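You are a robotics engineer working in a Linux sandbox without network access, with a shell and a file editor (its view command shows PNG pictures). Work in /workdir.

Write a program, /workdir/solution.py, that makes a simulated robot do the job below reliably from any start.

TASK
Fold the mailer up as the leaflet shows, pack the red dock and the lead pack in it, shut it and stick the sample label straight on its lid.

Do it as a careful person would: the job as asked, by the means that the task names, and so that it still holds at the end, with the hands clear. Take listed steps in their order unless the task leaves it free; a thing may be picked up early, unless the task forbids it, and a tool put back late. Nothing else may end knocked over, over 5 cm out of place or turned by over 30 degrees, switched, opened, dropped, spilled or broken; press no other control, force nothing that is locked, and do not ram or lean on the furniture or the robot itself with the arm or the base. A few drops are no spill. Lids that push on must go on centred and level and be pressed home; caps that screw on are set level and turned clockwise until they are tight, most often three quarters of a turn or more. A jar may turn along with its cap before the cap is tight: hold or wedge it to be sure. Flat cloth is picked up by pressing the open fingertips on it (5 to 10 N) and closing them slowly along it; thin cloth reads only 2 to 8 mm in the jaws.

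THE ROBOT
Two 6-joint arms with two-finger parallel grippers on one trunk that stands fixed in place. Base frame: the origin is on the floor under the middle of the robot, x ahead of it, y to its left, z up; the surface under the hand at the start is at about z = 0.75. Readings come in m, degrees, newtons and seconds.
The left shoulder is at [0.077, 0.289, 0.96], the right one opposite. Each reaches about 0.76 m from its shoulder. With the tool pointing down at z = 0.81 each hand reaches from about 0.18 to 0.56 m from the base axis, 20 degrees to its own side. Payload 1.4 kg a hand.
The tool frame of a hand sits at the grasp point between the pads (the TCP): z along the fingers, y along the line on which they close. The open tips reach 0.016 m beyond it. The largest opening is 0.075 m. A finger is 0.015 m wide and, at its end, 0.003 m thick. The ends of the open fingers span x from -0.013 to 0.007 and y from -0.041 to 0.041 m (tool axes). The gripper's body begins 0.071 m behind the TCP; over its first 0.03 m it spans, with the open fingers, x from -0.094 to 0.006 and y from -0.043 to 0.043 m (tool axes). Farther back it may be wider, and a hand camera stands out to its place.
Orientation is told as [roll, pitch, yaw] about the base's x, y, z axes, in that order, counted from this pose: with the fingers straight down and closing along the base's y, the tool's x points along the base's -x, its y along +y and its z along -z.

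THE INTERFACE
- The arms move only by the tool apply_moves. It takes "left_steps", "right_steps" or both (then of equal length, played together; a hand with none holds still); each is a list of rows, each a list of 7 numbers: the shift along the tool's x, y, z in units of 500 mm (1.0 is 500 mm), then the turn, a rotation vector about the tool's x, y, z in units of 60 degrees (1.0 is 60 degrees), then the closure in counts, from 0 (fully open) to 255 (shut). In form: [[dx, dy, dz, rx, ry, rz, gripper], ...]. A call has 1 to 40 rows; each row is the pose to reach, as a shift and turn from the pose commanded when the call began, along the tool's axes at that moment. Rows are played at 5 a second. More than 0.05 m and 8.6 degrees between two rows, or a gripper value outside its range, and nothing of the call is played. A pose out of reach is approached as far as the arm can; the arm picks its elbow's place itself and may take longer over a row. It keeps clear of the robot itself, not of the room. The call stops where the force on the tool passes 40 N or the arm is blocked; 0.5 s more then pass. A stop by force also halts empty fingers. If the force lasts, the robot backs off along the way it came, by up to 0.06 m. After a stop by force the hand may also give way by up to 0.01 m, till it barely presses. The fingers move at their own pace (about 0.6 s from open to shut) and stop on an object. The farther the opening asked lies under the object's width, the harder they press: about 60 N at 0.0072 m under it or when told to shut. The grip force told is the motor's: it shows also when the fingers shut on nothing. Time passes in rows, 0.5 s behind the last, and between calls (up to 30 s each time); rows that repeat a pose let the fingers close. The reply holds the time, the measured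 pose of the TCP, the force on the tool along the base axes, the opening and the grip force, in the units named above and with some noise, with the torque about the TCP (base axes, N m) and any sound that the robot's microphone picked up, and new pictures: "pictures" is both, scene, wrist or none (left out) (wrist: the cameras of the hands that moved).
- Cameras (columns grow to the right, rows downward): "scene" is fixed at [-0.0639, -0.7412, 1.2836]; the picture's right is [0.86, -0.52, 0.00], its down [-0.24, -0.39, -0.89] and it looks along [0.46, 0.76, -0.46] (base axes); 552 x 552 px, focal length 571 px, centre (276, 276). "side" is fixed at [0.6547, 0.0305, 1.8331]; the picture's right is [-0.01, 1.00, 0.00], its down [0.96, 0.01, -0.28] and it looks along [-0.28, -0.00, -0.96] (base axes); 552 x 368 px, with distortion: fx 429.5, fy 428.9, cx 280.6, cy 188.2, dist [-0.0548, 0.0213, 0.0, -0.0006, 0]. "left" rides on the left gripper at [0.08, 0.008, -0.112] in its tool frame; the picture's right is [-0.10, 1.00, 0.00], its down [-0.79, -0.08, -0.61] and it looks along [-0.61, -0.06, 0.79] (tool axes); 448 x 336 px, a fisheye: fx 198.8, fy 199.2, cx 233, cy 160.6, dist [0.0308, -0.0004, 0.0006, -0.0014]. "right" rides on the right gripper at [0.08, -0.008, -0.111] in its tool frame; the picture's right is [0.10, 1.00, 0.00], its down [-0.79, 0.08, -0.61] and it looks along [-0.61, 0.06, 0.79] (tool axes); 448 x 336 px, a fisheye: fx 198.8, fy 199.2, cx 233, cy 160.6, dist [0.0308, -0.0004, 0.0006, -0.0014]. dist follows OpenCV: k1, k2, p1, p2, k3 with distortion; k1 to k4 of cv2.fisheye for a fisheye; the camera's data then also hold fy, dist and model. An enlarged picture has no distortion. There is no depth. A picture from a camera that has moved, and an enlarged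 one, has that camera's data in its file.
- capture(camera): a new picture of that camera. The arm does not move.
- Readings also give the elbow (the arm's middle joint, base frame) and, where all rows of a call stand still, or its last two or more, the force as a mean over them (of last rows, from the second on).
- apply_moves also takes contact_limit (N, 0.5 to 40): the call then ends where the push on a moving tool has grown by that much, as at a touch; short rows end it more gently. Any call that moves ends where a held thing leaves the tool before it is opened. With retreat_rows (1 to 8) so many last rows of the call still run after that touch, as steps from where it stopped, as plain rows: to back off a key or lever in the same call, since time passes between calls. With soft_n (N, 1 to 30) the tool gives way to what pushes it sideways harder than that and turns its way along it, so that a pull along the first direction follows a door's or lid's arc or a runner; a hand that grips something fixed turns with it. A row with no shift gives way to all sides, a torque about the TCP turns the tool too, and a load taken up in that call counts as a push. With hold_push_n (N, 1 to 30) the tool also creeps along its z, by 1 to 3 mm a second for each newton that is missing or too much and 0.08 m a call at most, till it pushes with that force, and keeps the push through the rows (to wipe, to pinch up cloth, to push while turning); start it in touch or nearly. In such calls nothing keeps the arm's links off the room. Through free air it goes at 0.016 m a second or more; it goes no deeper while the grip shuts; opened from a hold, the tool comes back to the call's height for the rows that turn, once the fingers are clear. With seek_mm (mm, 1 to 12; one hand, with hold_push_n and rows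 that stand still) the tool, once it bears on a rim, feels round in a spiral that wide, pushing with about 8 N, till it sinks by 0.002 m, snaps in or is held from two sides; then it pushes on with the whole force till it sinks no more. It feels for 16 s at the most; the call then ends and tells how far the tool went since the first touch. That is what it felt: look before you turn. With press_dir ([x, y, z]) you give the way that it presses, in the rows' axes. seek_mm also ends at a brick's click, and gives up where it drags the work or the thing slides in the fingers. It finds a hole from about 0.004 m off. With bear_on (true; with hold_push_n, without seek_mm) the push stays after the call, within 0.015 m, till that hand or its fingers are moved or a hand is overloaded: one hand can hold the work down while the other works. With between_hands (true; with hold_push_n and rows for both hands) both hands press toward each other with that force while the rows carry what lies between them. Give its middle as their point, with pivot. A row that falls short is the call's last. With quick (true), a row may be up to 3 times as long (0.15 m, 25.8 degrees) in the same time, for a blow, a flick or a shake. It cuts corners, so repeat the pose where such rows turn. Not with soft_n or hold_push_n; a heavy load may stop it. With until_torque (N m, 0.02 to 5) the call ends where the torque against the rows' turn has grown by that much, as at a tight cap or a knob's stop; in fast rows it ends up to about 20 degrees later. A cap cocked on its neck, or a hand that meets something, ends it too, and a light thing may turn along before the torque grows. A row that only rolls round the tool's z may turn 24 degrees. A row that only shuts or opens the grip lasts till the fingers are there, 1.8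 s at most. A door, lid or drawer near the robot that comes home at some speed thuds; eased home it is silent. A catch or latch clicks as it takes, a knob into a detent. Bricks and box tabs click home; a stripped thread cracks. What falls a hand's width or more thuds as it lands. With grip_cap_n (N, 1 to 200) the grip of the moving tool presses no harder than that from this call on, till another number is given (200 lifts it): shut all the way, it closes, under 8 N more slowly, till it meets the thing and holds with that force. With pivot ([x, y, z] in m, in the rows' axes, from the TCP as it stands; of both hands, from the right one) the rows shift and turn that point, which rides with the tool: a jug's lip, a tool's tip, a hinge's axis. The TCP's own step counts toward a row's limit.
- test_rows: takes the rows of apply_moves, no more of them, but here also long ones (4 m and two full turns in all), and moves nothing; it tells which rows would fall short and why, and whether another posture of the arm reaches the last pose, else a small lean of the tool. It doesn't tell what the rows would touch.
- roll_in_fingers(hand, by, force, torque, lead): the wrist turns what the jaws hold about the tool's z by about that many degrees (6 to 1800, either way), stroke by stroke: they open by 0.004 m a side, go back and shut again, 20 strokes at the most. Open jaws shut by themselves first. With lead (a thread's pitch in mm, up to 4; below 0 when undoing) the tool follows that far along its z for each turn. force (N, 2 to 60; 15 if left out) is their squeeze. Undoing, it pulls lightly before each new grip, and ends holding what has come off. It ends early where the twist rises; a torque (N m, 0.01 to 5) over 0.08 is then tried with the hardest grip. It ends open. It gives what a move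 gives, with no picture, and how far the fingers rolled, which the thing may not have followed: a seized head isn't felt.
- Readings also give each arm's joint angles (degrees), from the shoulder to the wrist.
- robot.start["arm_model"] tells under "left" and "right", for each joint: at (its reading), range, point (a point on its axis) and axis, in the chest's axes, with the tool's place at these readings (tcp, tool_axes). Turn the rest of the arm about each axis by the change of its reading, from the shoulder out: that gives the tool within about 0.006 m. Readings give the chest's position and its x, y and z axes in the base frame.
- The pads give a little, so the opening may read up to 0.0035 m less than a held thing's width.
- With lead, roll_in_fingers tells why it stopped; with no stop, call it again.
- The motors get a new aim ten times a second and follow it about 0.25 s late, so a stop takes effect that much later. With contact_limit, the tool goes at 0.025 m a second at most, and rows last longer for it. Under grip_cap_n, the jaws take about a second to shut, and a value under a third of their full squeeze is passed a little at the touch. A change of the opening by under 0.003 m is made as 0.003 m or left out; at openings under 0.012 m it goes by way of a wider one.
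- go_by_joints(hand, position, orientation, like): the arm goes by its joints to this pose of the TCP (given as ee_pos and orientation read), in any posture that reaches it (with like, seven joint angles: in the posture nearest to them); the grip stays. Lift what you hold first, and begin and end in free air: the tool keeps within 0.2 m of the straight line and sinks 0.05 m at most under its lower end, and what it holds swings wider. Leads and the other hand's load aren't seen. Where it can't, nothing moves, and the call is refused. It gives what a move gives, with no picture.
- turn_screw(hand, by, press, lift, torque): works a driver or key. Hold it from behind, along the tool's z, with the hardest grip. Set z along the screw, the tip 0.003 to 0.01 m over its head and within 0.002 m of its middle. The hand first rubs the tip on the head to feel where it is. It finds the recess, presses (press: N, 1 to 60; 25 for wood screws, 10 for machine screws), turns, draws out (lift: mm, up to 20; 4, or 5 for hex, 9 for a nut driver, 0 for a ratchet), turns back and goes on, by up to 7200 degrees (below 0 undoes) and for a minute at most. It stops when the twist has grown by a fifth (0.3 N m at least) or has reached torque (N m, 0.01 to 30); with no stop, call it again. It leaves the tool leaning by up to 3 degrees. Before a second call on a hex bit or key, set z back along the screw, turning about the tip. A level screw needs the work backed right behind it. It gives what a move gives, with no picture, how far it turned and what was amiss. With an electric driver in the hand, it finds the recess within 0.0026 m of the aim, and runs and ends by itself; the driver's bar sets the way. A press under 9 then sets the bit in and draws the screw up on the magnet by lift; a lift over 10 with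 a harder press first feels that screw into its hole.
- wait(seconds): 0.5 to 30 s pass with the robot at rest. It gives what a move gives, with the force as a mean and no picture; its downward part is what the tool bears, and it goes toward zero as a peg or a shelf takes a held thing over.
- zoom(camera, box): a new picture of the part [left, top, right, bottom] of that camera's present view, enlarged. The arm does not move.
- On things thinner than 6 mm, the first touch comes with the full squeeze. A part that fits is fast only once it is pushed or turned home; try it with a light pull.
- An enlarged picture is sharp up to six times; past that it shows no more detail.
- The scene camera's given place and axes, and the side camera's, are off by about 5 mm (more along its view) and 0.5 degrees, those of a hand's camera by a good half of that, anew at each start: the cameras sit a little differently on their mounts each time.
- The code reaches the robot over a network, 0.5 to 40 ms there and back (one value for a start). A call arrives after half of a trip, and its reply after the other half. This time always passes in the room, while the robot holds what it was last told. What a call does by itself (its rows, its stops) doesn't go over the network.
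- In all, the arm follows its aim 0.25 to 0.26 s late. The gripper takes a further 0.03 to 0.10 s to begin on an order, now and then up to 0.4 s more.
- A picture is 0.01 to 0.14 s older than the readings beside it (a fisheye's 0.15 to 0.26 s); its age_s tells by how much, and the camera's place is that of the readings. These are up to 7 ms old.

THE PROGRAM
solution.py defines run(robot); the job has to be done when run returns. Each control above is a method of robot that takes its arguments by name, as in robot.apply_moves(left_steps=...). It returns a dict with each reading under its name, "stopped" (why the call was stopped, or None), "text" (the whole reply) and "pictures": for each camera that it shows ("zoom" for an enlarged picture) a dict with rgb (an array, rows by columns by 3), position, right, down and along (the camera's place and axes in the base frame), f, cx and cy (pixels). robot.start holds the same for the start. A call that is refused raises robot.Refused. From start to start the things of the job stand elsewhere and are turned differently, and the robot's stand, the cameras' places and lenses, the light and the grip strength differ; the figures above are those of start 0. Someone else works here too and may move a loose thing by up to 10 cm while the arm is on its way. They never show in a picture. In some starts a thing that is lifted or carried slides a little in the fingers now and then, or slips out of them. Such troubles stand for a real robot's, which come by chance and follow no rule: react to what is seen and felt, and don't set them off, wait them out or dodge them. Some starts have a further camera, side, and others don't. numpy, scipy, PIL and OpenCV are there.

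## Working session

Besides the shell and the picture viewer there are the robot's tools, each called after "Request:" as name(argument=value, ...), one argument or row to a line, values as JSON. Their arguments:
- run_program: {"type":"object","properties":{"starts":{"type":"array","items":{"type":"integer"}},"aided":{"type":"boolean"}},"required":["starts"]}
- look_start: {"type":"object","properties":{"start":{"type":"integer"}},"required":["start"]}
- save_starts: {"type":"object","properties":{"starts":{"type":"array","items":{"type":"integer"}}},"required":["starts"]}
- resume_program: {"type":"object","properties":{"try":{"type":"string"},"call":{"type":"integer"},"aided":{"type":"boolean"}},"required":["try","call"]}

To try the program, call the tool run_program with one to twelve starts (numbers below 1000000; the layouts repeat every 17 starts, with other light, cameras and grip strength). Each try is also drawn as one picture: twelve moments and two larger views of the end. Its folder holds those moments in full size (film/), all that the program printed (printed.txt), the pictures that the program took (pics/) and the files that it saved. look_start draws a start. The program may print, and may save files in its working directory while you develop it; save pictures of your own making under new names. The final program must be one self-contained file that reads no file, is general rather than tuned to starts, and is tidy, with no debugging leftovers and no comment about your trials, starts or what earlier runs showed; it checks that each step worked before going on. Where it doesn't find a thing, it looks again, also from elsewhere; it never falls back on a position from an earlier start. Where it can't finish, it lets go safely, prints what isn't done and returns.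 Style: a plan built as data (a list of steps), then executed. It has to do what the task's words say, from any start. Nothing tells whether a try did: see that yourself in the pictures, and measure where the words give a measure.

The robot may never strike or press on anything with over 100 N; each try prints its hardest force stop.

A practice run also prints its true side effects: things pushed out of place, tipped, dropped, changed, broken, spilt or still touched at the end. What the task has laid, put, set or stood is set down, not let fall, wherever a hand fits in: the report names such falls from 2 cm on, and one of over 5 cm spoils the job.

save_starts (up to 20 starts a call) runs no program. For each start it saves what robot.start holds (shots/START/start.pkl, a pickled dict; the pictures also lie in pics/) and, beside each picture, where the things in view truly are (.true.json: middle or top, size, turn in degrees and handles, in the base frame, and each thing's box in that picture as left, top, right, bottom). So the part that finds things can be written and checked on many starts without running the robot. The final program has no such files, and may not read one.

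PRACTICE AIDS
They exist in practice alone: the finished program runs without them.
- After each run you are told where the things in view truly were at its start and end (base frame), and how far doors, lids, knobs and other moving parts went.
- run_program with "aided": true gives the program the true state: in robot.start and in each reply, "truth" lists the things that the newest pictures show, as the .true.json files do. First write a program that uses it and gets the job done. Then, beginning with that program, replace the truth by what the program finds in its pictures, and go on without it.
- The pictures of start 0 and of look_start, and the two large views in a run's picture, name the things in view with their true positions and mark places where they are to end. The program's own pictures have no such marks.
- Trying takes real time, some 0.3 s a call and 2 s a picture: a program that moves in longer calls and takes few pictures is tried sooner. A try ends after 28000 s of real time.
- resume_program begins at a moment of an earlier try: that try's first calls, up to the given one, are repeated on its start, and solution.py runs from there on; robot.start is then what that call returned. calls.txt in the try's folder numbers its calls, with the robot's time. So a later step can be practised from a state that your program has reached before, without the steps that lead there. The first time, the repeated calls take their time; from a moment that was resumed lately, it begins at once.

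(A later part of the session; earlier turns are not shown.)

```bash
cd /workdir && cat sum.sh && wc -l src/*.py
```

```text
#!/bin/bash
# sum.sh RUNPREFIX [n] : short form of the logs
for d in /workdir/runs/$1*; do echo "--- ${d##*/}"; grep -v '^    \|^   plan\|^   near\|^   place\|^  File\|^  key\|^why\|stops so far\|^fixed' $d/log.txt | python3 -c "
import sys,re
s='';old={}
for l in sys.stdin:
    l=l.rstrip()
    if l.startswith('##'): s=l[3:].replace('the ','');continue
    if l.startswith('=='):
        out=[]
        for w in l.split()[1:]:
            m=re.match(r'(\w+)=(-?\d+)(\(.*\))?',w)
            if m:
                v=int(m[2])
                if abs(v-old.get(m[1],0))<3 and (not m[3] or '?' in m[3]): continue
                old[m[1]]=v
            out.append(w)
        print(s,*out)
    elif l: print(l)
" | tail -${2:-40} | cut -c1-170; done
   133 src/a_geom.py
   107 src/b_kin.py
    74 src/c_cam.py
   138 src/d_blank.py
    84 src/e_room.py
   276 src/f_rig.py
   110 src/g_acalib.py
   287 src/g_track.py
   164 src/g_zsurvey.py
   183 src/h_stroke.py
   418 src/i_fold.py
   100 src/j_lid.py
   128 src/k_pack.py
   139 src/l_label.py
    92 src/p_plan.py
  2433 total
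```

```bash
cd /workdir && for s in 34 35 38 37 40; do echo "=== $s"; tail -n 14 runs/074_start$s/log.txt | cut -c1-260; done
```

```text
=== 34
   plan right 3.11 [0.]
TROUBLE the right hand cannot reach [ 0.47 -0.3   0.86]
== @661 t1078 q0.80/1 back=90 BEL=90 BER=90 front=90 FEL=90 FER=90 IL=90 IR=90 lid=-56 OL=90 OR=90 TL=90 TR=90 tuck=83 WL=107(98) WR=95 M 367 6 -1
   find pack 0.7
   inside pack [  8.9 -17.8] 179.7
Traceback (most recent call last):
  File "solution.py", line 2548, in run
    try: main(robot)
  File "solution.py", line 2565, in main
    execute(rig,PLAN)
  File "solution.py", line 2424, in execute
    raise Trouble('could not ' + step.name)
<run_path>.Trouble: could not pack the dock

=== 35
   plan right 3.18 [3.2]
TROUBLE the right hand cannot reach [0.44 0.14 0.86]
== @607 t982 q0.76/1 back=90 BEL=90 BER=90 front=90 FEL=90 FER=90 IL=90 IR=90 lid=-59 OL=90 OR=90 TL=90 TR=90 tuck=85 WL=98 WR=99 M 439 117 -19
   find pack 2.5
   inside pack [ -1.  -14.8] 1.3
Traceback (most recent call last):
  File "solution.py", line 2548, in run
    try: main(robot)
  File "solution.py", line 2565, in main
    execute(rig,PLAN)
  File "solution.py", line 2424, in execute
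    raise Trouble('could not ' + step.name)
<run_path>.Trouble: could not pack the dock

=== 38
   plan right 3.07 [3.2]
TROUBLE the right hand cannot reach [0.43 0.15 0.86]
== @586 t976 q0.74/1 back=90 BEL=90 BER=90 front=90 FEL=90 FER=90 IL=90 IR=90 lid=-62 OL=90 OR=90 TL=90 TR=90 tuck=83 WL=99 WR=99(96) M 426 125 -18
   find pack 1.1
   inside pack [  2.8 -15.9] -179.4
Traceback (most recent call last):
  File "solution.py", line 2548, in run
    try: main(robot)
  File "solution.py", line 2565, in main
    execute(rig,PLAN)
  File "solution.py", line 2424, in execute
    raise Trouble('could not ' + step.name)
<run_path>.Trouble: could not pack the dock

=== 37
     10 @458 [2. 1. 1.] [] 90/88/93 [90, 90, 90] 90/89 w 11 12
     11 @459 [6. 3. 4.] [] 90/90/90 [90, 90, 90] 90/89 w 11 12
   ! 460 right hand out of reach, approached as far as the arm can: row 1 (row 1: the arm would meet the robot's body; short by 0.009 m and 2.0 degrees)
TROUBLE a move fell short: out of reach
== @469 t746 q0.68/1 back=90 BEL=90 BER=80(90?) front=90 FEL=90 FER=82(90) IL=90(87) IR=133(91) lid=-57(-54?) OL=90 OR=88 TL=90 TR=-13(89) WL=43 M 358 -10 -1
Traceback (most recent call last):
  File "solution.py", line 2548, in run
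    try: main(robot)
  File "solution.py", line 2565, in main
    execute(rig,PLAN)
  File "solution.py", line 2424, in execute
    raise Trouble('could not ' + step.name)
<run_path>.Trouble: could not roll in the right wall

=== 40
   ! 618 stops so far: 1, the hardest at 40 N
== @618 t995 q0.69/1 back=90 BEL=90 BER=90 front=90 FEL=90 FER=90 IL=90 IR=90 lid=90(-58) OL=90 OR=90 TL=90 TR=90 tuck=90(87?) WL=90(31) WR=90(0) M 379 80 3
   ! 619 stops so far: 1, the hardest at 40 N
   label fits [0.55]
   label fits [0.55]
Traceback (most recent call last):
  File "solution.py", line 2548, in run
    try: main(robot)
  File "solution.py", line 2565, in main
    execute(rig,PLAN)
  File "solution.py", line 2424, in execute
    raise Trouble('could not ' + step.name)
<run_path>.Trouble: could not stick the label on
```

```bash
cd /workdir && cat src/p_plan.py src/i_fold.py
```

```text
# ---------------------------------------------------------------- the plan
# A step is tried till what its check has seen shows it done. Within a stage, a step that has come undone is done again.
Step = namedtuple('Step', 'stage name act arguments done tries check', defaults=[look])


def bent(*names, by):
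    return lambda room: max(room.folds[name] for name in names) > by


def ears_begun(room, end):
    return max(room.folds[end + ' ear ' + side] for side in SIDE) > 25


def front_stands(room):
    return room.folds['front'] > (68 if room.folds['back'] > 20 else 78) or ears_begun(room, 'front')


def back_stands(room):
    return room.folds['back'] > 66 or ears_begun(room, 'back')


def folded_in(end, side):
    return lambda room: room.folds['%s ear %s' % (end, side)] > (76 if room.folds['outer ' + side] < 20 else 60)


def kinked(side):
    return lambda room: room.folds['top ' + side] + room.folds['inner ' + side] > 14


def upright(end):
    return lambda room: room.folds[end] > 83 or room.tried['straighten the %s wall' % end] > 0 or room.clicked


def locked(side):
    return lambda room: side in room.clicked


def packed(name):
    return lambda room: name in room.packed


PLAN = [
    Step('setup', 'find the blank', calibrate, (), lambda room: room.M is not None, 3, survey),
    Step('walls', 'raise the front wall', raise_front, (), bent('front', by=35), 14),
    Step('walls', 'set the front wall upright', overfold_front, (), front_stands, 6),
    Step('walls', 'lift a wing', lift_wing, (), bent('wing left', 'wing right', 'back', by=26), 14),
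    Step('walls', 'raise the back wall', raise_back, (), back_stands, 7),
    *[Step('walls', 'fold in the %s %s ear' % (side, end), fold_ear, (end, side), folded_in(end, side), 7) for end in ('back', 'front') for side in SIDE],
    *[step for side in SIDE for step in (
        Step('walls', 'kink the %s flap' % side, kink_side, (side,), kinked(side), 10),
        *[Step('walls', 'straighten the %s wall' % end, right_wall, (end,), upright(end), 3) for end in ('front', 'back')],
        Step('walls', 'roll in the %s wall' % side, roll_side, (side,), locked(side), 4))],
    Step('flaps', 'bend the tuck', bend_tuck, (), bent('tuck', by=62), 4),
    *[step for side in SIDE for step in (
        Step('flaps', 'bend the %s wing' % side, bend_wing, (side,), bent('wing ' + side, by=30), 4),
        Step('flaps', 'crease the %s wing' % side, crease_wing, (side,), bent('wing ' + side, by=84), 4))],
    Step('packing', 'place the mailer', place_mailer, (), lambda room: room.placed or room.carried >= 2, 3),
    *[Step('packing', 'pack the ' + name, pack, (name,), packed(name), 6, look_inside) for name in LOADS],
    Step('lid', 'stand the lid up', stand_lid, (), bent('lid', by=-8), 3),
    Step('lid', 'shut the lid', shut_lid, (), bent('lid', by=84), 3),
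    Step('label', 'stick the label on', stick_label, (), lambda room: room.label is not None, 4, look_at_label),
    Step('label', 'press the label down', press_label, (), lambda room: room.pressed and room.folds['lid'] > 86, 3, look_at_label),
]


def let_go(rig):
    """Draws both hands back from whatever they work on."""
    for arm in sorted(rig.arms.values(), key=lambda arm: norm(arm.push)):
        if arm.at_work:
            with contextlib.suppress(Trouble):
                draw_back(rig, arm)
                rig.flush()


def execute(rig, plan):
    room = rig.room
    for stage in dict.fromkeys(step.stage for step in plan):
        room.carried = 0
        while step := next((step for step in plan if step.stage == stage and not step.done(room)), None):
            if room.tried[step.name] >= step.tries:
                raise Trouble('could not ' + step.name)
            carried = room.carried
            STEP[0] = step.name; log('##', step.name)  # DEV
            try:
                step.act(rig, *step.arguments)
            except Trouble as trouble:
                log('TROUBLE', trouble)  # DEV
                let_go(rig)
            room.tried[step.name] += room.carried <= carried
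            step.check(rig)
# ---------------------------------------------------------------- folding
HOLD_N, SCOOP_GAP = 22.0, 0.05
ANY_WAY = np.diag([25.0, 25.0, 55.0])


def panel_pose(room, panel, folds=None):
    return panel_poses(np.eye(4), {**room.folds, **(folds or {})})[panel]


def sprung(folds, kept=0.5):
    """The folds once the hand has let go."""
    return {name: np.sign(a) * np.clip(abs(a) - 22, 0, kept * abs(a)) for name, a in folds.items()}


def at_ease(arm, frame, point, lean=0.45):
    """Axes, in that frame, of a hand that points down and away from its shoulder."""
    outward = unit((apply(frame, point) - CHAIN[arm.hand][0][0]) * [1, 1, 0]) @ frame[:3, :3]
    return pointing(lean * outward - EZ, -outward)


def bearing(stroke, arm, point, axes, force, freedom, slide=()):
    """One hand's shut fingertips press down on a point during the other one's stroke."""
    states, tips = [k['folds'] for k in stroke.keys], dict(point=point, axes=axes)
    parts = ([key(back=0.07, **tips), key(back=0.008, step=0.014, **dict(tips, point=point + 0.1 * point[2] * EZ))],
             [key(push=-1.5 * EZ, step=0.002, **tips), key(push=-force * EZ, **tips)],
             [key(push=-force * EZ, folds=folds, **tips) for folds in states[stroke.works:stroke.leaves][::-2][:3]],
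             [key(push=-1.5 * EZ, folds=states[-1], **tips), key(back=0.07, step=0.015, folds=states[-1], **dict(tips, point=point + 0.3 * point[2] * EZ))])
    return Stroke(arm, stroke.frame, parts, (freedom, ()), ('bench', *(name for name in NAMES if point[2] > 0.03 and arm.hand in name)), slide)


def holding(rig, centre=(0, 0), play=(12, 20), force=HOLD_N):
    """The other hand presses the flat card on the bench during a stroke; centre's y counts toward that hand."""
    def hold(stroke):
        arm = rig.other(stroke.arm)
        point = mm(centre[0], arm.s * centre[1], 1.6)
        return bearing(stroke, arm, point, at_ease(arm, rig.room.M, point), force, ANY_WAY, [mm(play[0], 0, 0), mm(0, play[1], 0)])
    return hold


def perform(rig, strokes, holds, dwell=0, finish=None):
    """One hand holds the mailer down while the other plays the best of the strokes."""
    stroke, hold = plan_pair(rig.room, strokes, holds)
    arm, tight = stroke.arm, max(stroke.tight, hold.tight)
    if make_room(rig, strokes, tight):
        return
    if tight > 0.9:
        why(stroke, rig.room, Sweep(hold.bodies())), why(hold, rig.room, Sweep(stroke.bodies()))  # DEV
        raise NoRoom('there is no room for both hands')
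    rig.room.worked, rig.room.carried = stroke.keys[-1]['folds'], 0
    rig.clear_way(arm, hold.bodies())
    hold.come(rig)
    hold.meet(rig)
    stroke.begin(rig)
    if stroke.work(rig):
        if dwell:
            rig.wait(dwell)
        if finish:
            finish(stroke, hold)
        stroke.leave(rig)
    else:
        draw_back(rig, arm)
    rig.flush()
    rig.room.folds.update(rig.room.worked)
    hold.leave(rig)


def draw_back(rig, arm):
    rig.move(arm, arm.goal, None if arm.load else max(arm.opening, 0.02))
    rig.rise(arm)
    arm.at_work = False


def play_alone(rig, stroke, dwell=0):
    log('   plan', stroke.arm.hand, round(stroke.tight, 2), stroke.x.round(1))  # DEV
    rig.clear_way(rig.other(stroke.arm), stroke.bodies())
    stroke.begin(rig)
    rig.room.worked = {name: a for name, a in stroke.keys[-1]['folds'].items() if name != 'floor'}
    stroke.work(rig)
    if dwell:
        rig.wait(dwell)
    stroke.leave(rig)
    rig.room.folds.update(rig.room.worked)


def perform_alone(rig, strokes, dwell=0):
    stroke = best_of(strokes, rig.room)
    if not make_room(rig, strokes, stroke.tight):
        play_alone(rig, stroke, dwell)
        rig.room.carried = 0


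def scooping(arm, room, panel, edge, inward, moments, slide=()):
    """One pad meets a panel's edge and carries it up, with the other finger over the card.

    A moment gives the folds, how far the edge has climbed the pad, and the push along the card and across it."""
    along, foot, strokes = np.cross(EZ, inward), edge * [1, 1, 0], []
    start = apply(panel_pose(room, panel), foot)
    gained = np.clip(start[2], 0, 0.01)
    start, down = start - gained * EZ, (-2.0 if start[2] < 0.012 else 0.0) * EZ
    for s in (1, -1):
        axes = pointing(np.tan(np.radians(4)) * inward - EZ, s * along)
        pad, before, work = dict(axes=axes, opening=SCOOP_GAP, finger=-np.sign(axes[:, 1] @ inward), half=PAD), start - 0.008 * inward, []
        for folds, climb, push, lift in moments:
            T = panel_pose(room, panel, folds)
            point, share = apply(T, foot) - max(climb / 1000, gained) * EZ, np.clip(2 * T[:3, 2] @ inward - 0.8, 0, 1)
            work.append(key(point, push=T[:3, :3] @ (push * inward + lift * EZ), folds=folds, share=share, ways=T[:3, 2], **pad))
        after = dict(pad, point=apply(panel_pose(room, panel, sprung(folds)), foot) - 0.012 * inward, share=share, folds=sprung(folds))
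        parts = ([key(before, back=0.045, **pad), key(before + 0.008 * EZ, step=0.012, **pad)],
                 [key(before, push=down, step=0.002, feel=[EZ] * bool(down.any()), **pad),
                  key(start, push=moments[0][2] * inward + down, step=0.003, feel=[EX, EY], **pad)],
                 work, [key(back=-0.004, **after), key(back=0.03, step=0.014, **after)])
        strokes.append(Stroke(arm, room.M, parts, ([15 * inward], [20 * inward, 12 * along, 8 * EZ]), ('bench', panel), slide, 0.04))
        strokes[-1].price[0] = 0.03 + 0.3 * (gained < 0.003)
    return strokes


def arc(creases, rest, peak, lift):
    """The moments of a scoop about creases that bend together. A flat panel is only kinked: friction alone carries its edge."""
    if rest < 2.8:
        return [(dict.fromkeys(creases, a), 0, 3.0 + 0.085 * lift * a, lift * a / 20) for a in (6, 13, 20, 27)]
    angles = [a for a in (14, 25, 40, 56, 72, 90) if rest + 4 < a < peak - 6] + [peak]
    return [(dict.fromkeys(creases, a), np.interp(a, [45, 90], [0, 10]), np.interp(a, [25, 60], [1.2 + lift, 0]),
             lift * min(1, (a - rest) / 26)) for a in angles]


def kinked_wings(rig):
    """The arms on whose side the wing has a kink, else both."""
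    return [arm for arm in rig.arms.values() if rig.room.folds['wing ' + arm.hand] > 2.8] or list(rig.arms.values())


def scoop_wing(rig, arms, peak=70):
    room = rig.room
    strokes = [stroke for arm in arms for wing in ['wing ' + arm.hand] for stroke in
               scooping(arm, room, wing, mm(174, arm.s * 128.1, 0), -arm.s * EY, arc([wing], room.folds[wing], peak, 1.7), [mm(3, 0, 0)])]
    perform(rig, strokes, holding(rig, (155, 15)))


def raise_front(rig, peak=90):
    """Where the front edge is out of reach, a wing is lifted first, as a handle to move the blank by."""
    room = rig.room
    moments = arc(['front'], room.folds['front'], peak, 2.8)
    strokes = [stroke for arm in rig.arms.values()
               for stroke in scooping(arm, room, 'front', mm(-LID_X, arm.s * 36, 0), EX, moments, [mm(0, 8, 0)])]
    try:
        perform(rig, strokes, holding(rig, (12, 0)))
    except NoRoom:
        scoop_wing(rig, kinked_wings(rig))


def lift_wing(rig):
    """Lifts the wing on the side that has more room for raising the back wall."""
    room, choices = rig.room, []
    if room.wing_arm and not room.carried:
        return scoop_wing(rig, [rig.arms[room.wing_arm]])
    for arm in kinked_wings(rig):
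        later = copy.copy(room)
        later.folds = {**room.folds, 'wing ' + arm.hand: 36}
        strokes = back_strokes(arm, later)
        M, lowest, staying = best_place(later, strokes, best_of(strokes, later).tight)
        better = lowest + 2 + 3 * room.carried < staying and room.carried < 2
        choices.append((lowest + 2 if better else staying, better, M, arm))
    _, better, M, arm = min(choices, key=lambda choice: choice[0])
    if better:
        carry(rig, M)
    else:
        room.wing_arm = arm.hand
        scoop_wing(rig, [arm])


def kink_side(rig, side):
    room, s, creases = rig.room, SIDE[side], ['top ' + side, 'inner ' + side]
    moments = [(dict(zip(creases, folds)), 0, push, lift) for folds, push, lift in [((6, 6), 4.2, 0.6), ((13, 13), 5.6, 1.1), ((15, 24), 6.2, 1.4), ((14, 40), 5.5, 1.2)]]
    strokes = [stroke for x in (-24, 24) for stroke in
               scooping(rig.arms[side], room, creases[1], mm(x, s * 211.6, 0), -s * EY, moments, [mm(3, 0, 0)])]
    perform(rig, strokes, holding(rig, (0, 15), (5, 20)))


def pinching(arm, room, panel, point, inward, moments, turn, ending=None, first=None, opening=0.024):
    """The pads take a panel by its faces, from its edge, and lead it through the moments (folds, push, way).

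    They meet it as if it had the first folds, and lead it on through the folds of the ending before they let go."""
    if ending is None:
        rest = sprung(moments[-1][0], 0.58)
        ending = [{name: (a + rest[name]) / 2 for name, a in moments[-1][0].items()}, rest]
    strokes, after, fingers = [], {panel: room.folds[panel], **ending[-1]}, rot(EZ, turn) @ inward
    for s in (1, -1):
        def at(state, **more):
            return key(point, pointing(fingers, s * np.cross(EZ, fingers)), half=NO_PUSH, toward=inward, moved=panel_pose(room, panel, state), **more)
        parts = ([at(first, opening=opening, back=back) for back in (0.06, 0.0)],
                 [at(first, folds=first, feel=feel) for feel in ((), (), (), np.eye(3))],
                 [at(folds, folds=folds, push=push * way, ways=way) for folds, push, way in moments],
                 [at(folds, folds=folds) for folds in ending] + [at(after, folds=after, opening=0.024, back=back, step=0.01) for back in (0.0, 0.0, 0.06)])
        strokes.append(Stroke(arm, room.M, parts, ([12 * EZ], ()), (panel,), (), 0.06))
    return strokes


def back_strokes(arm, room, peak=151, lid=-97):
    angles = [a for a in (8, 25, 50, 75, 98, 120, 138) if room.folds['back'] + 4 < a < peak - 6] + [peak]
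    moments = [({'back': a, 'lid': min(room.folds['lid'], np.interp(a, [20, peak], [0, lid]))}, np.interp(a, [0, 45], [0, 4.5]), rot(-EY, a) @ EZ)
               for a in angles]
    return pinching(arm, room, 'wing ' + arm.hand, mm(170, arm.s * 102, 0.8), -arm.s * EY, moments, 25 * arm.s)


def raise_back(rig):
    """A lifted wing is the handle that leads the lid, and with it the back wall."""
    arm = max(rig.arms.values(), key=lambda arm: rig.room.folds['wing ' + arm.hand])
    perform(rig, back_strokes(arm, rig.room), holding(rig, (-28, 20), (4, 20)), dwell=16)


def on_face(room, panel, spot, folds):
    """The part of a key that puts the fingers against a panel's outer face."""
    T = panel_pose(room, panel, folds)
    return dict(point=apply(T, spot), toward=T[:3, 2], against=PANEL_SLABS[list(PANELS).index(panel)] @ inv(T))


def pressing(arm, room, panel, spot, peak, force, axes, slide=(), reach=0.07, freedom=1.0, lead=15, beside=()):
    """The shut fingers, turned like axes(angle), push a standing panel at spot(angle) round its crease, to the peak angle and back."""
    rest = room.folds[panel]
    after = {panel: max(rest, 0.58 * peak)}

    def at(angle, **more):
        return key(axes=axes(angle), share=np.clip((angle - rest) / (peak - rest), 0, 1), **on_face(room, panel, spot(angle), {panel: angle}), **more)
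    work = []
    for angle in np.linspace(rest, peak, int((peak - rest) / 22) + 2)[1:]:
        way = panel_pose(room, panel, {panel: angle})[:3, 2]
        work.append(at(angle, folds={panel: angle}, push=force * np.interp(angle - rest, [0, 20, 100], [0, 0.5, 1]) * way, ways=way))
    clear = after[panel] - 22
    parts = ([at(rest - lead, back=0.07), at(rest - lead, back=0.035, step=0.014), at(rest - lead, step=0.01)], [], work,
             [at(a, folds={panel: max(a, after[panel])}, step=0.01) for a in np.linspace(peak, clear, 4)[1:]]
             + [at(clear, folds=after, back=0.06, step=0.014)])
    return Stroke(arm, room.M, parts, (freedom * ANY_WAY, 0.5 * ANY_WAY), (panel, *beside), slide, reach)


def overfold_front(rig, peak=147):
    room = rig.room
    strokes = [pressing(arm, room, 'front', lambda _: mm(-101, arm.s * 38, 0), peak, 3.6, lambda _: at_ease(arm, room.M, mm(-60, 0, 0), 0.6), [mm(0, 8, 0)])
               for arm in rig.arms.values()]
    perform(rig, strokes, holding(rig, (32, 0), (4, 28), 14), dwell=15)


def fold_ear(rig, end, side, peak=152):
    """The ear is pushed low down and with the very tips, which leaves its wall standing."""
    room, s, arm, ear = rig.room, SIDE[side], rig.arms[side], end + ' ear ' + side
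    strokes = []

    def spot(angle):
        return mm(70 if end == 'back' else -66, s * np.interp(angle, [-20, 20], [118, 112]), 0)
    for swing in (-1, 0, 1):
        def axes(angle):
            fingers, toward = unit([0.2, -s * np.interp(angle, [20, 110], [0.9 if end == 'back' else 0.4, 0.3]), -1]), panel_pose(room, ear, {ear: angle})[:3, 2]
            fingers += max(0, np.interp(angle, [0, 60], [0.1, 0.42]) - fingers @ toward) * toward
            return pointing(fingers, rot(EZ, swing * np.interp(angle, [30, 140], [20, 70])) @ -EX)
        strokes.append(pressing(arm, room, ear, spot, peak, 0.45, axes, reach=0.025, freedom=0.5, lead=11))
    perform(rig, strokes, holding(rig, (0, 30), (5, 15), 14), dwell=8)


def righting(arm, room, end):
    """Pressing an ear down on the floor stands its wall upright."""
    ear, spot, strokes = end + ' ear ' + arm.hand, mm(112 if end == 'back' else -112, arm.s * 95, 0.8), []
    for camera in (EY, -EY):
        def at(angle, **more):
            axes = pointing(at_ease(arm, room.M, spot * [0.3, 0.8, 0], 0.25)[:, 2], camera)
            return key(apply(panel_pose(room, ear, {end: angle}), spot), axes, half=NO_PUSH, folds={end: angle}, **more)
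        parts = ([at(room.folds[end], back=0.045), at(room.folds[end], back=0.01)], [], [at(92, push=-3 * EZ, step=0.003)],
                 [at(85), at(85, back=0.045)])
        strokes.append(Stroke(arm, room.M, parts, ([12 * EX, 8 * EY, 20 * EZ], ()), (ear,)))
    return strokes


def right_wall(rig, end):
    perform_alone(rig, [stroke for arm in rig.arms.values() for stroke in righting(arm, rig.room, end)])


def from_above(room, panel, spot, camera, lean, folds=None):
    """The part of a key that puts a standing panel between the pads, leaning in its plane."""
    T = panel_pose(room, panel, folds)
    along = unit(np.cross(EZ, T[:3, 2]))
    along *= np.sign(along @ camera)
    return dict(point=apply(T, spot), axes=pointing(along * (along @ lean) - unit(EZ - T[2, 2] * T[:3, 2]), along), half=NO_PUSH, folds=folds)


def handles(rig):
    """The raised panels that a hand can move the mailer by."""
    return [(arm, panel, spot) for arm in rig.arms.values()
            for panel, spot, least in (('front', mm(-96, arm.s * 28, 0.8), 35), ('wing ' + arm.hand, mm(170, arm.s * 104, 0.8), 26))
            if rig.room.folds[panel] > least and (panel == 'front' or rig.room.folds['back'] < 10)]


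def carry(rig, M):
    """Slides the mailer to another place, or as far toward it as a hand reaches."""
    room = rig.room
    room.carried += 1
    for share in (1, 0.6, 0.3):
        moves, strokes = blend(np.eye(4), inv(room.M) @ M, [share / 2, share]), []
        for arm, panel, spot in handles(rig):
            crease = PANELS[panel][2]
            for camera in (crease, -crease):
                pads = from_above(room, panel, spot, camera, at_ease(arm, room.M, spot, 0.3)[:, 2])
                there = dict(pads, moved=moves[-1], folds={'floor': moves[-1]})
                parts = ([key(opening=0.024, back=back, **pads) for back in (0.06, 0.0)], [key(**pads)] * 4,
                         [key(**dict(pads, moved=D, folds={'floor': D})) for D in moves],
                         [key(opening=0.024, back=back, step=0.01, **there) for back in (0.0, 0.0, 0.06)])
                strokes.append(Stroke(arm, room.M, parts, ([15 * panel_pose(room, panel)[:3, 2]], ()), (panel,), reach=0.04))
        if (stroke := best_of(strokes, room)).tight < 0.85:
            break
    play_alone(rig, stroke)
    room.M = room.M @ moves[-1]


def place(X):
    """Places for the mailer round the one where both hands work at ease."""
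    return flat_pose(0.375 + 0.04 * X[..., 0], 0.05 * X[..., 1], 8 * X[..., 2])


def best_place(room, strokes, tight):
    """Where the mailer lies free and one of the strokes has room: that place, its cost, and the cost of staying so tight."""
    rim = placed_edges(all_poses(np.eye(4), room.folds), slice(None, None, 3))[0]
    here = np.array([(room.M[0, 3] - 0.375) / 0.04, room.M[1, 3] / 0.05, yaw_of(room.M) / 8])
    fixtures = np.array([BODY['trunk'], *room.things.values()])

    def from_things(X):
        return slab_distances(fixtures, apply(place(X), rim[None])).min((0, 2))
    least = min(from_things(here[None])[0], 0.01)

    def lying(X):
        on_way = np.minimum(*(from_things(here + t * (X - here)) for t in (0.3, 0.65))) + 0.018 - least
        apart = np.min([from_things(X), on_way, room.free_bench(apply(place(X), rim[None, rim[:, 2] < 0.03])).min(1)], 0)
        return (np.maximum(0.018 - apart, 0) / 0.005) ** 2 + (X ** 2).sum(1)
    first, found = search(lying, 3, here / 2, count=20, rounds=4, spread=1.5)[1], []
    for stroke in strokes:
        def cost(X):
            return lying(X[:, :3]) + 20 * stroke.tightness(X[:, 3:], room, moves=place(X) @ inv(room.M)).max(0) ** 2 + 10 * X[:, 3:] ** 2 @ stroke.price
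        found.append(search(cost, 3 + stroke.size, np.r_[first, np.zeros(stroke.size)], count=24, rounds=6))
    lowest, x = min(found, key=lambda result: result[0])
    log('   place', round(lowest, 1), round(lying(here[None])[0], 1), round(tight, 2), place(x)[:2, 3], round(8 * x[2]))  # DEV
    return place(x), lowest, lying(here[None])[0] + 20 * tight ** 2


def make_room(rig, strokes, tight):
    """Moves the mailer to where the strokes are less tight. False if it lies well enough, or as well as it can."""
    if tight < 0.6 or rig.room.carried >= 2 or not handles(rig):
        return False
    M, lowest, staying = best_place(rig.room, strokes, tight if tight > 0.9 else min(stroke.tight for stroke in strokes))
    if better := lowest < staying - 1.5 and max(np.divide(gap(M, rig.room.M), (0.012, 4))) > 1:
        carry(rig, M)
    return better


def side_folds(side, outer, rolled):
    top = max(12, rolled - 125)
    return {'outer ' + side: outer, 'top ' + side: top, 'inner ' + side: rolled - top}


# Rolling a side in: the outer wall, both upper creases, the fingertip's place on the inner wall,
# the hand's lean outward and toward the robot, the jaws' slack, and the push inward and upward.
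ROLL = [(4, 60, 42, 32, 23, None, 0.9, 1.6), (24, 60, 42, 28, 23, None, 0.6, 1.2), (48, 60, 42, 20, 23, None, 0.3, 0.9),
        (68, 60, 42, 14, 23, 12, 0.1, 0.3), (83, 66, 41, 12, 23, 13, 0.1, -0.8), (85, 86, 40, 12, 23, 11, 0.1, -1.6),
        (87, 104, 39, 12, 25, 5, 0.5, -2.0), (90, 122, 39, 11, 28, 0, 1.5, -2.2), (90, 142, 41, 8, 31, 0, 1.8, -2.4),
        (90, 160, 45, 4, 35, 0, 1.8, -2.4), (90, 174, 50, 0, 38, 1, 1.2, -1.5)]
PALM = mm(5, 0, -76)


def rolling(arm, room, side):
    """One finger gets under the kinked side flap, lifts it and rolls it over, while the other one keeps the outer wall up.

    Then it lays the inner wall against the ears, where the slot is, and the palm presses the tab home."""
    s, inner = SIDE[side], 'inner ' + side
    outer, rolled, inward = room.folds['outer ' + side], room.folds['top ' + side] + room.folds[inner], -s * EY

    def axes(outward, backward):
        return rot(-s * EX, outward) @ rot(-EY, backward) @ DOWN
    finger, work, rows = -s, [], [row for row in ROLL if row[0] > outer]
    if half_rolled := outer + rolled > 100:
        rows = [(outer, 0, 15, 28, 23, 22, 0, 0), (max(outer, 70), 0, 25, 20, 23, 10, 0.5, 0), (88, 90, 39, 12, 25, 3, 0.5, -1), *ROLL[7:]]
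    for a, b, r, outward, backward, slack, push, lift in rows:
        folds, R, x = side_folds(side, a, np.clip(rolled + 8, b, 174)), axes(outward, backward), np.interp(backward, [23, 38], [0, 18])
        face = on_face(room, inner, mm(x, s * (INNER_Y + r), 0), folds)
        span = finger * R[:, 1] @ (face['point'] - apply(panel_pose(room, 'outer ' + side, folds), mm(x, s * TOP_Y, 0)))
        work.append(key(axes=R, opening=SHUT if slack is None else max(span, 0) + slack / 1000, finger=finger, half=PAD,
                        folds=folds, push=push * inward + lift * EZ, ways=[inward, EZ][int(a > 86):], share=1 - a / 90, **face))
    wall = dict(axes=R, finger=finger, half=NO_PUSH, folds=dict.fromkeys(folds, 90.0))
    for z, out, down in [(15, 2.5, 0), (10, 3.5, 4), (9, 3.5, 14), (9, 3.5, 24)]:
        push = np.r_[-out * inward - down * EZ, np.cross(R @ PALM, -down * EZ)]
        work.append(key(mm(x, s * 76, z), opening=0.012, push=push, step=0.002, **wall))
    edge = apply(panel_pose(room, inner), mm(0, s * 213, 0))
    low = dict(axes=axes(30, 23), point=edge - min(edge[2], 0.019) * EZ, share=1)
    before, down = dict(low, point=low['point'] - 0.012 * inward), (-1.5 if edge[2] < 0.018 else 0.0) * EZ
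    parts = [[key(back=0.06, **before), key(back=0.012, step=0.012, **before)],
             [key(push=down, step=0.005, **before), key(push=down + inward, **dict(low, point=low['point'] + 0.018 * inward))], work,
             [key(mm(x, s * y, z), opening=opening, step=0.012, **wall) for y, z, opening in [(72, 14, 0.013), (66, 22, 0.026), (66, 90, 0.026)]]]
    if half_rolled:
        parts[:2] = [dict(work[0], back=back, folds={}) for back in (0.06, 0.025)], []
    return Stroke(arm, room.M, parts, ((), [15 * EY, 3 * EX, 10 * EZ]), ('bench', 'front ear ' + side, 'back ear ' + side, *folds), (), 0.11)


def roll_side(rig, side):
    """Where the tab does not click, the other hand stands the back or the front wall up while the palm presses again."""
    room, clicks = rig.room, rig.clicks

    def press_home(stroke, hold):
        room.folds.update(room.worked)
        for end in sorted(('back', 'front'), key=room.folds.get):
            if rig.clicks == clicks and not room.clicked:
                hold.leave(rig)
                prop = best_of(righting(hold.arm, room, end), room, Sweep(stroke.arm.bodies()))
                prop.begin(rig)
                stroke.play(rig, stroke.leaves - 3, stroke.leaves - 2)
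                prop.work(rig)
                stroke.play(rig, stroke.leaves - 4, stroke.leaves)
                rig.wait(0.5)
                log('    again', end, ang(rig, *room.worked), ang(rig, *WATCH))  # DEV
                prop.leave(rig)
        if rig.clicks > clicks:
            room.clicked.add(side)
            room.folds.update({'front ear ' + side: 90.0, 'back ear ' + side: 90.0, 'front': 89.0, 'back': 89.0})
        else:
            room.worked = dict(zip(room.worked, (50, 30, 72)))
    perform(rig, [rolling(rig.arms[side], room, side)], holding(rig, (-5, 38), (12, 10), 16), 1, press_home)
```

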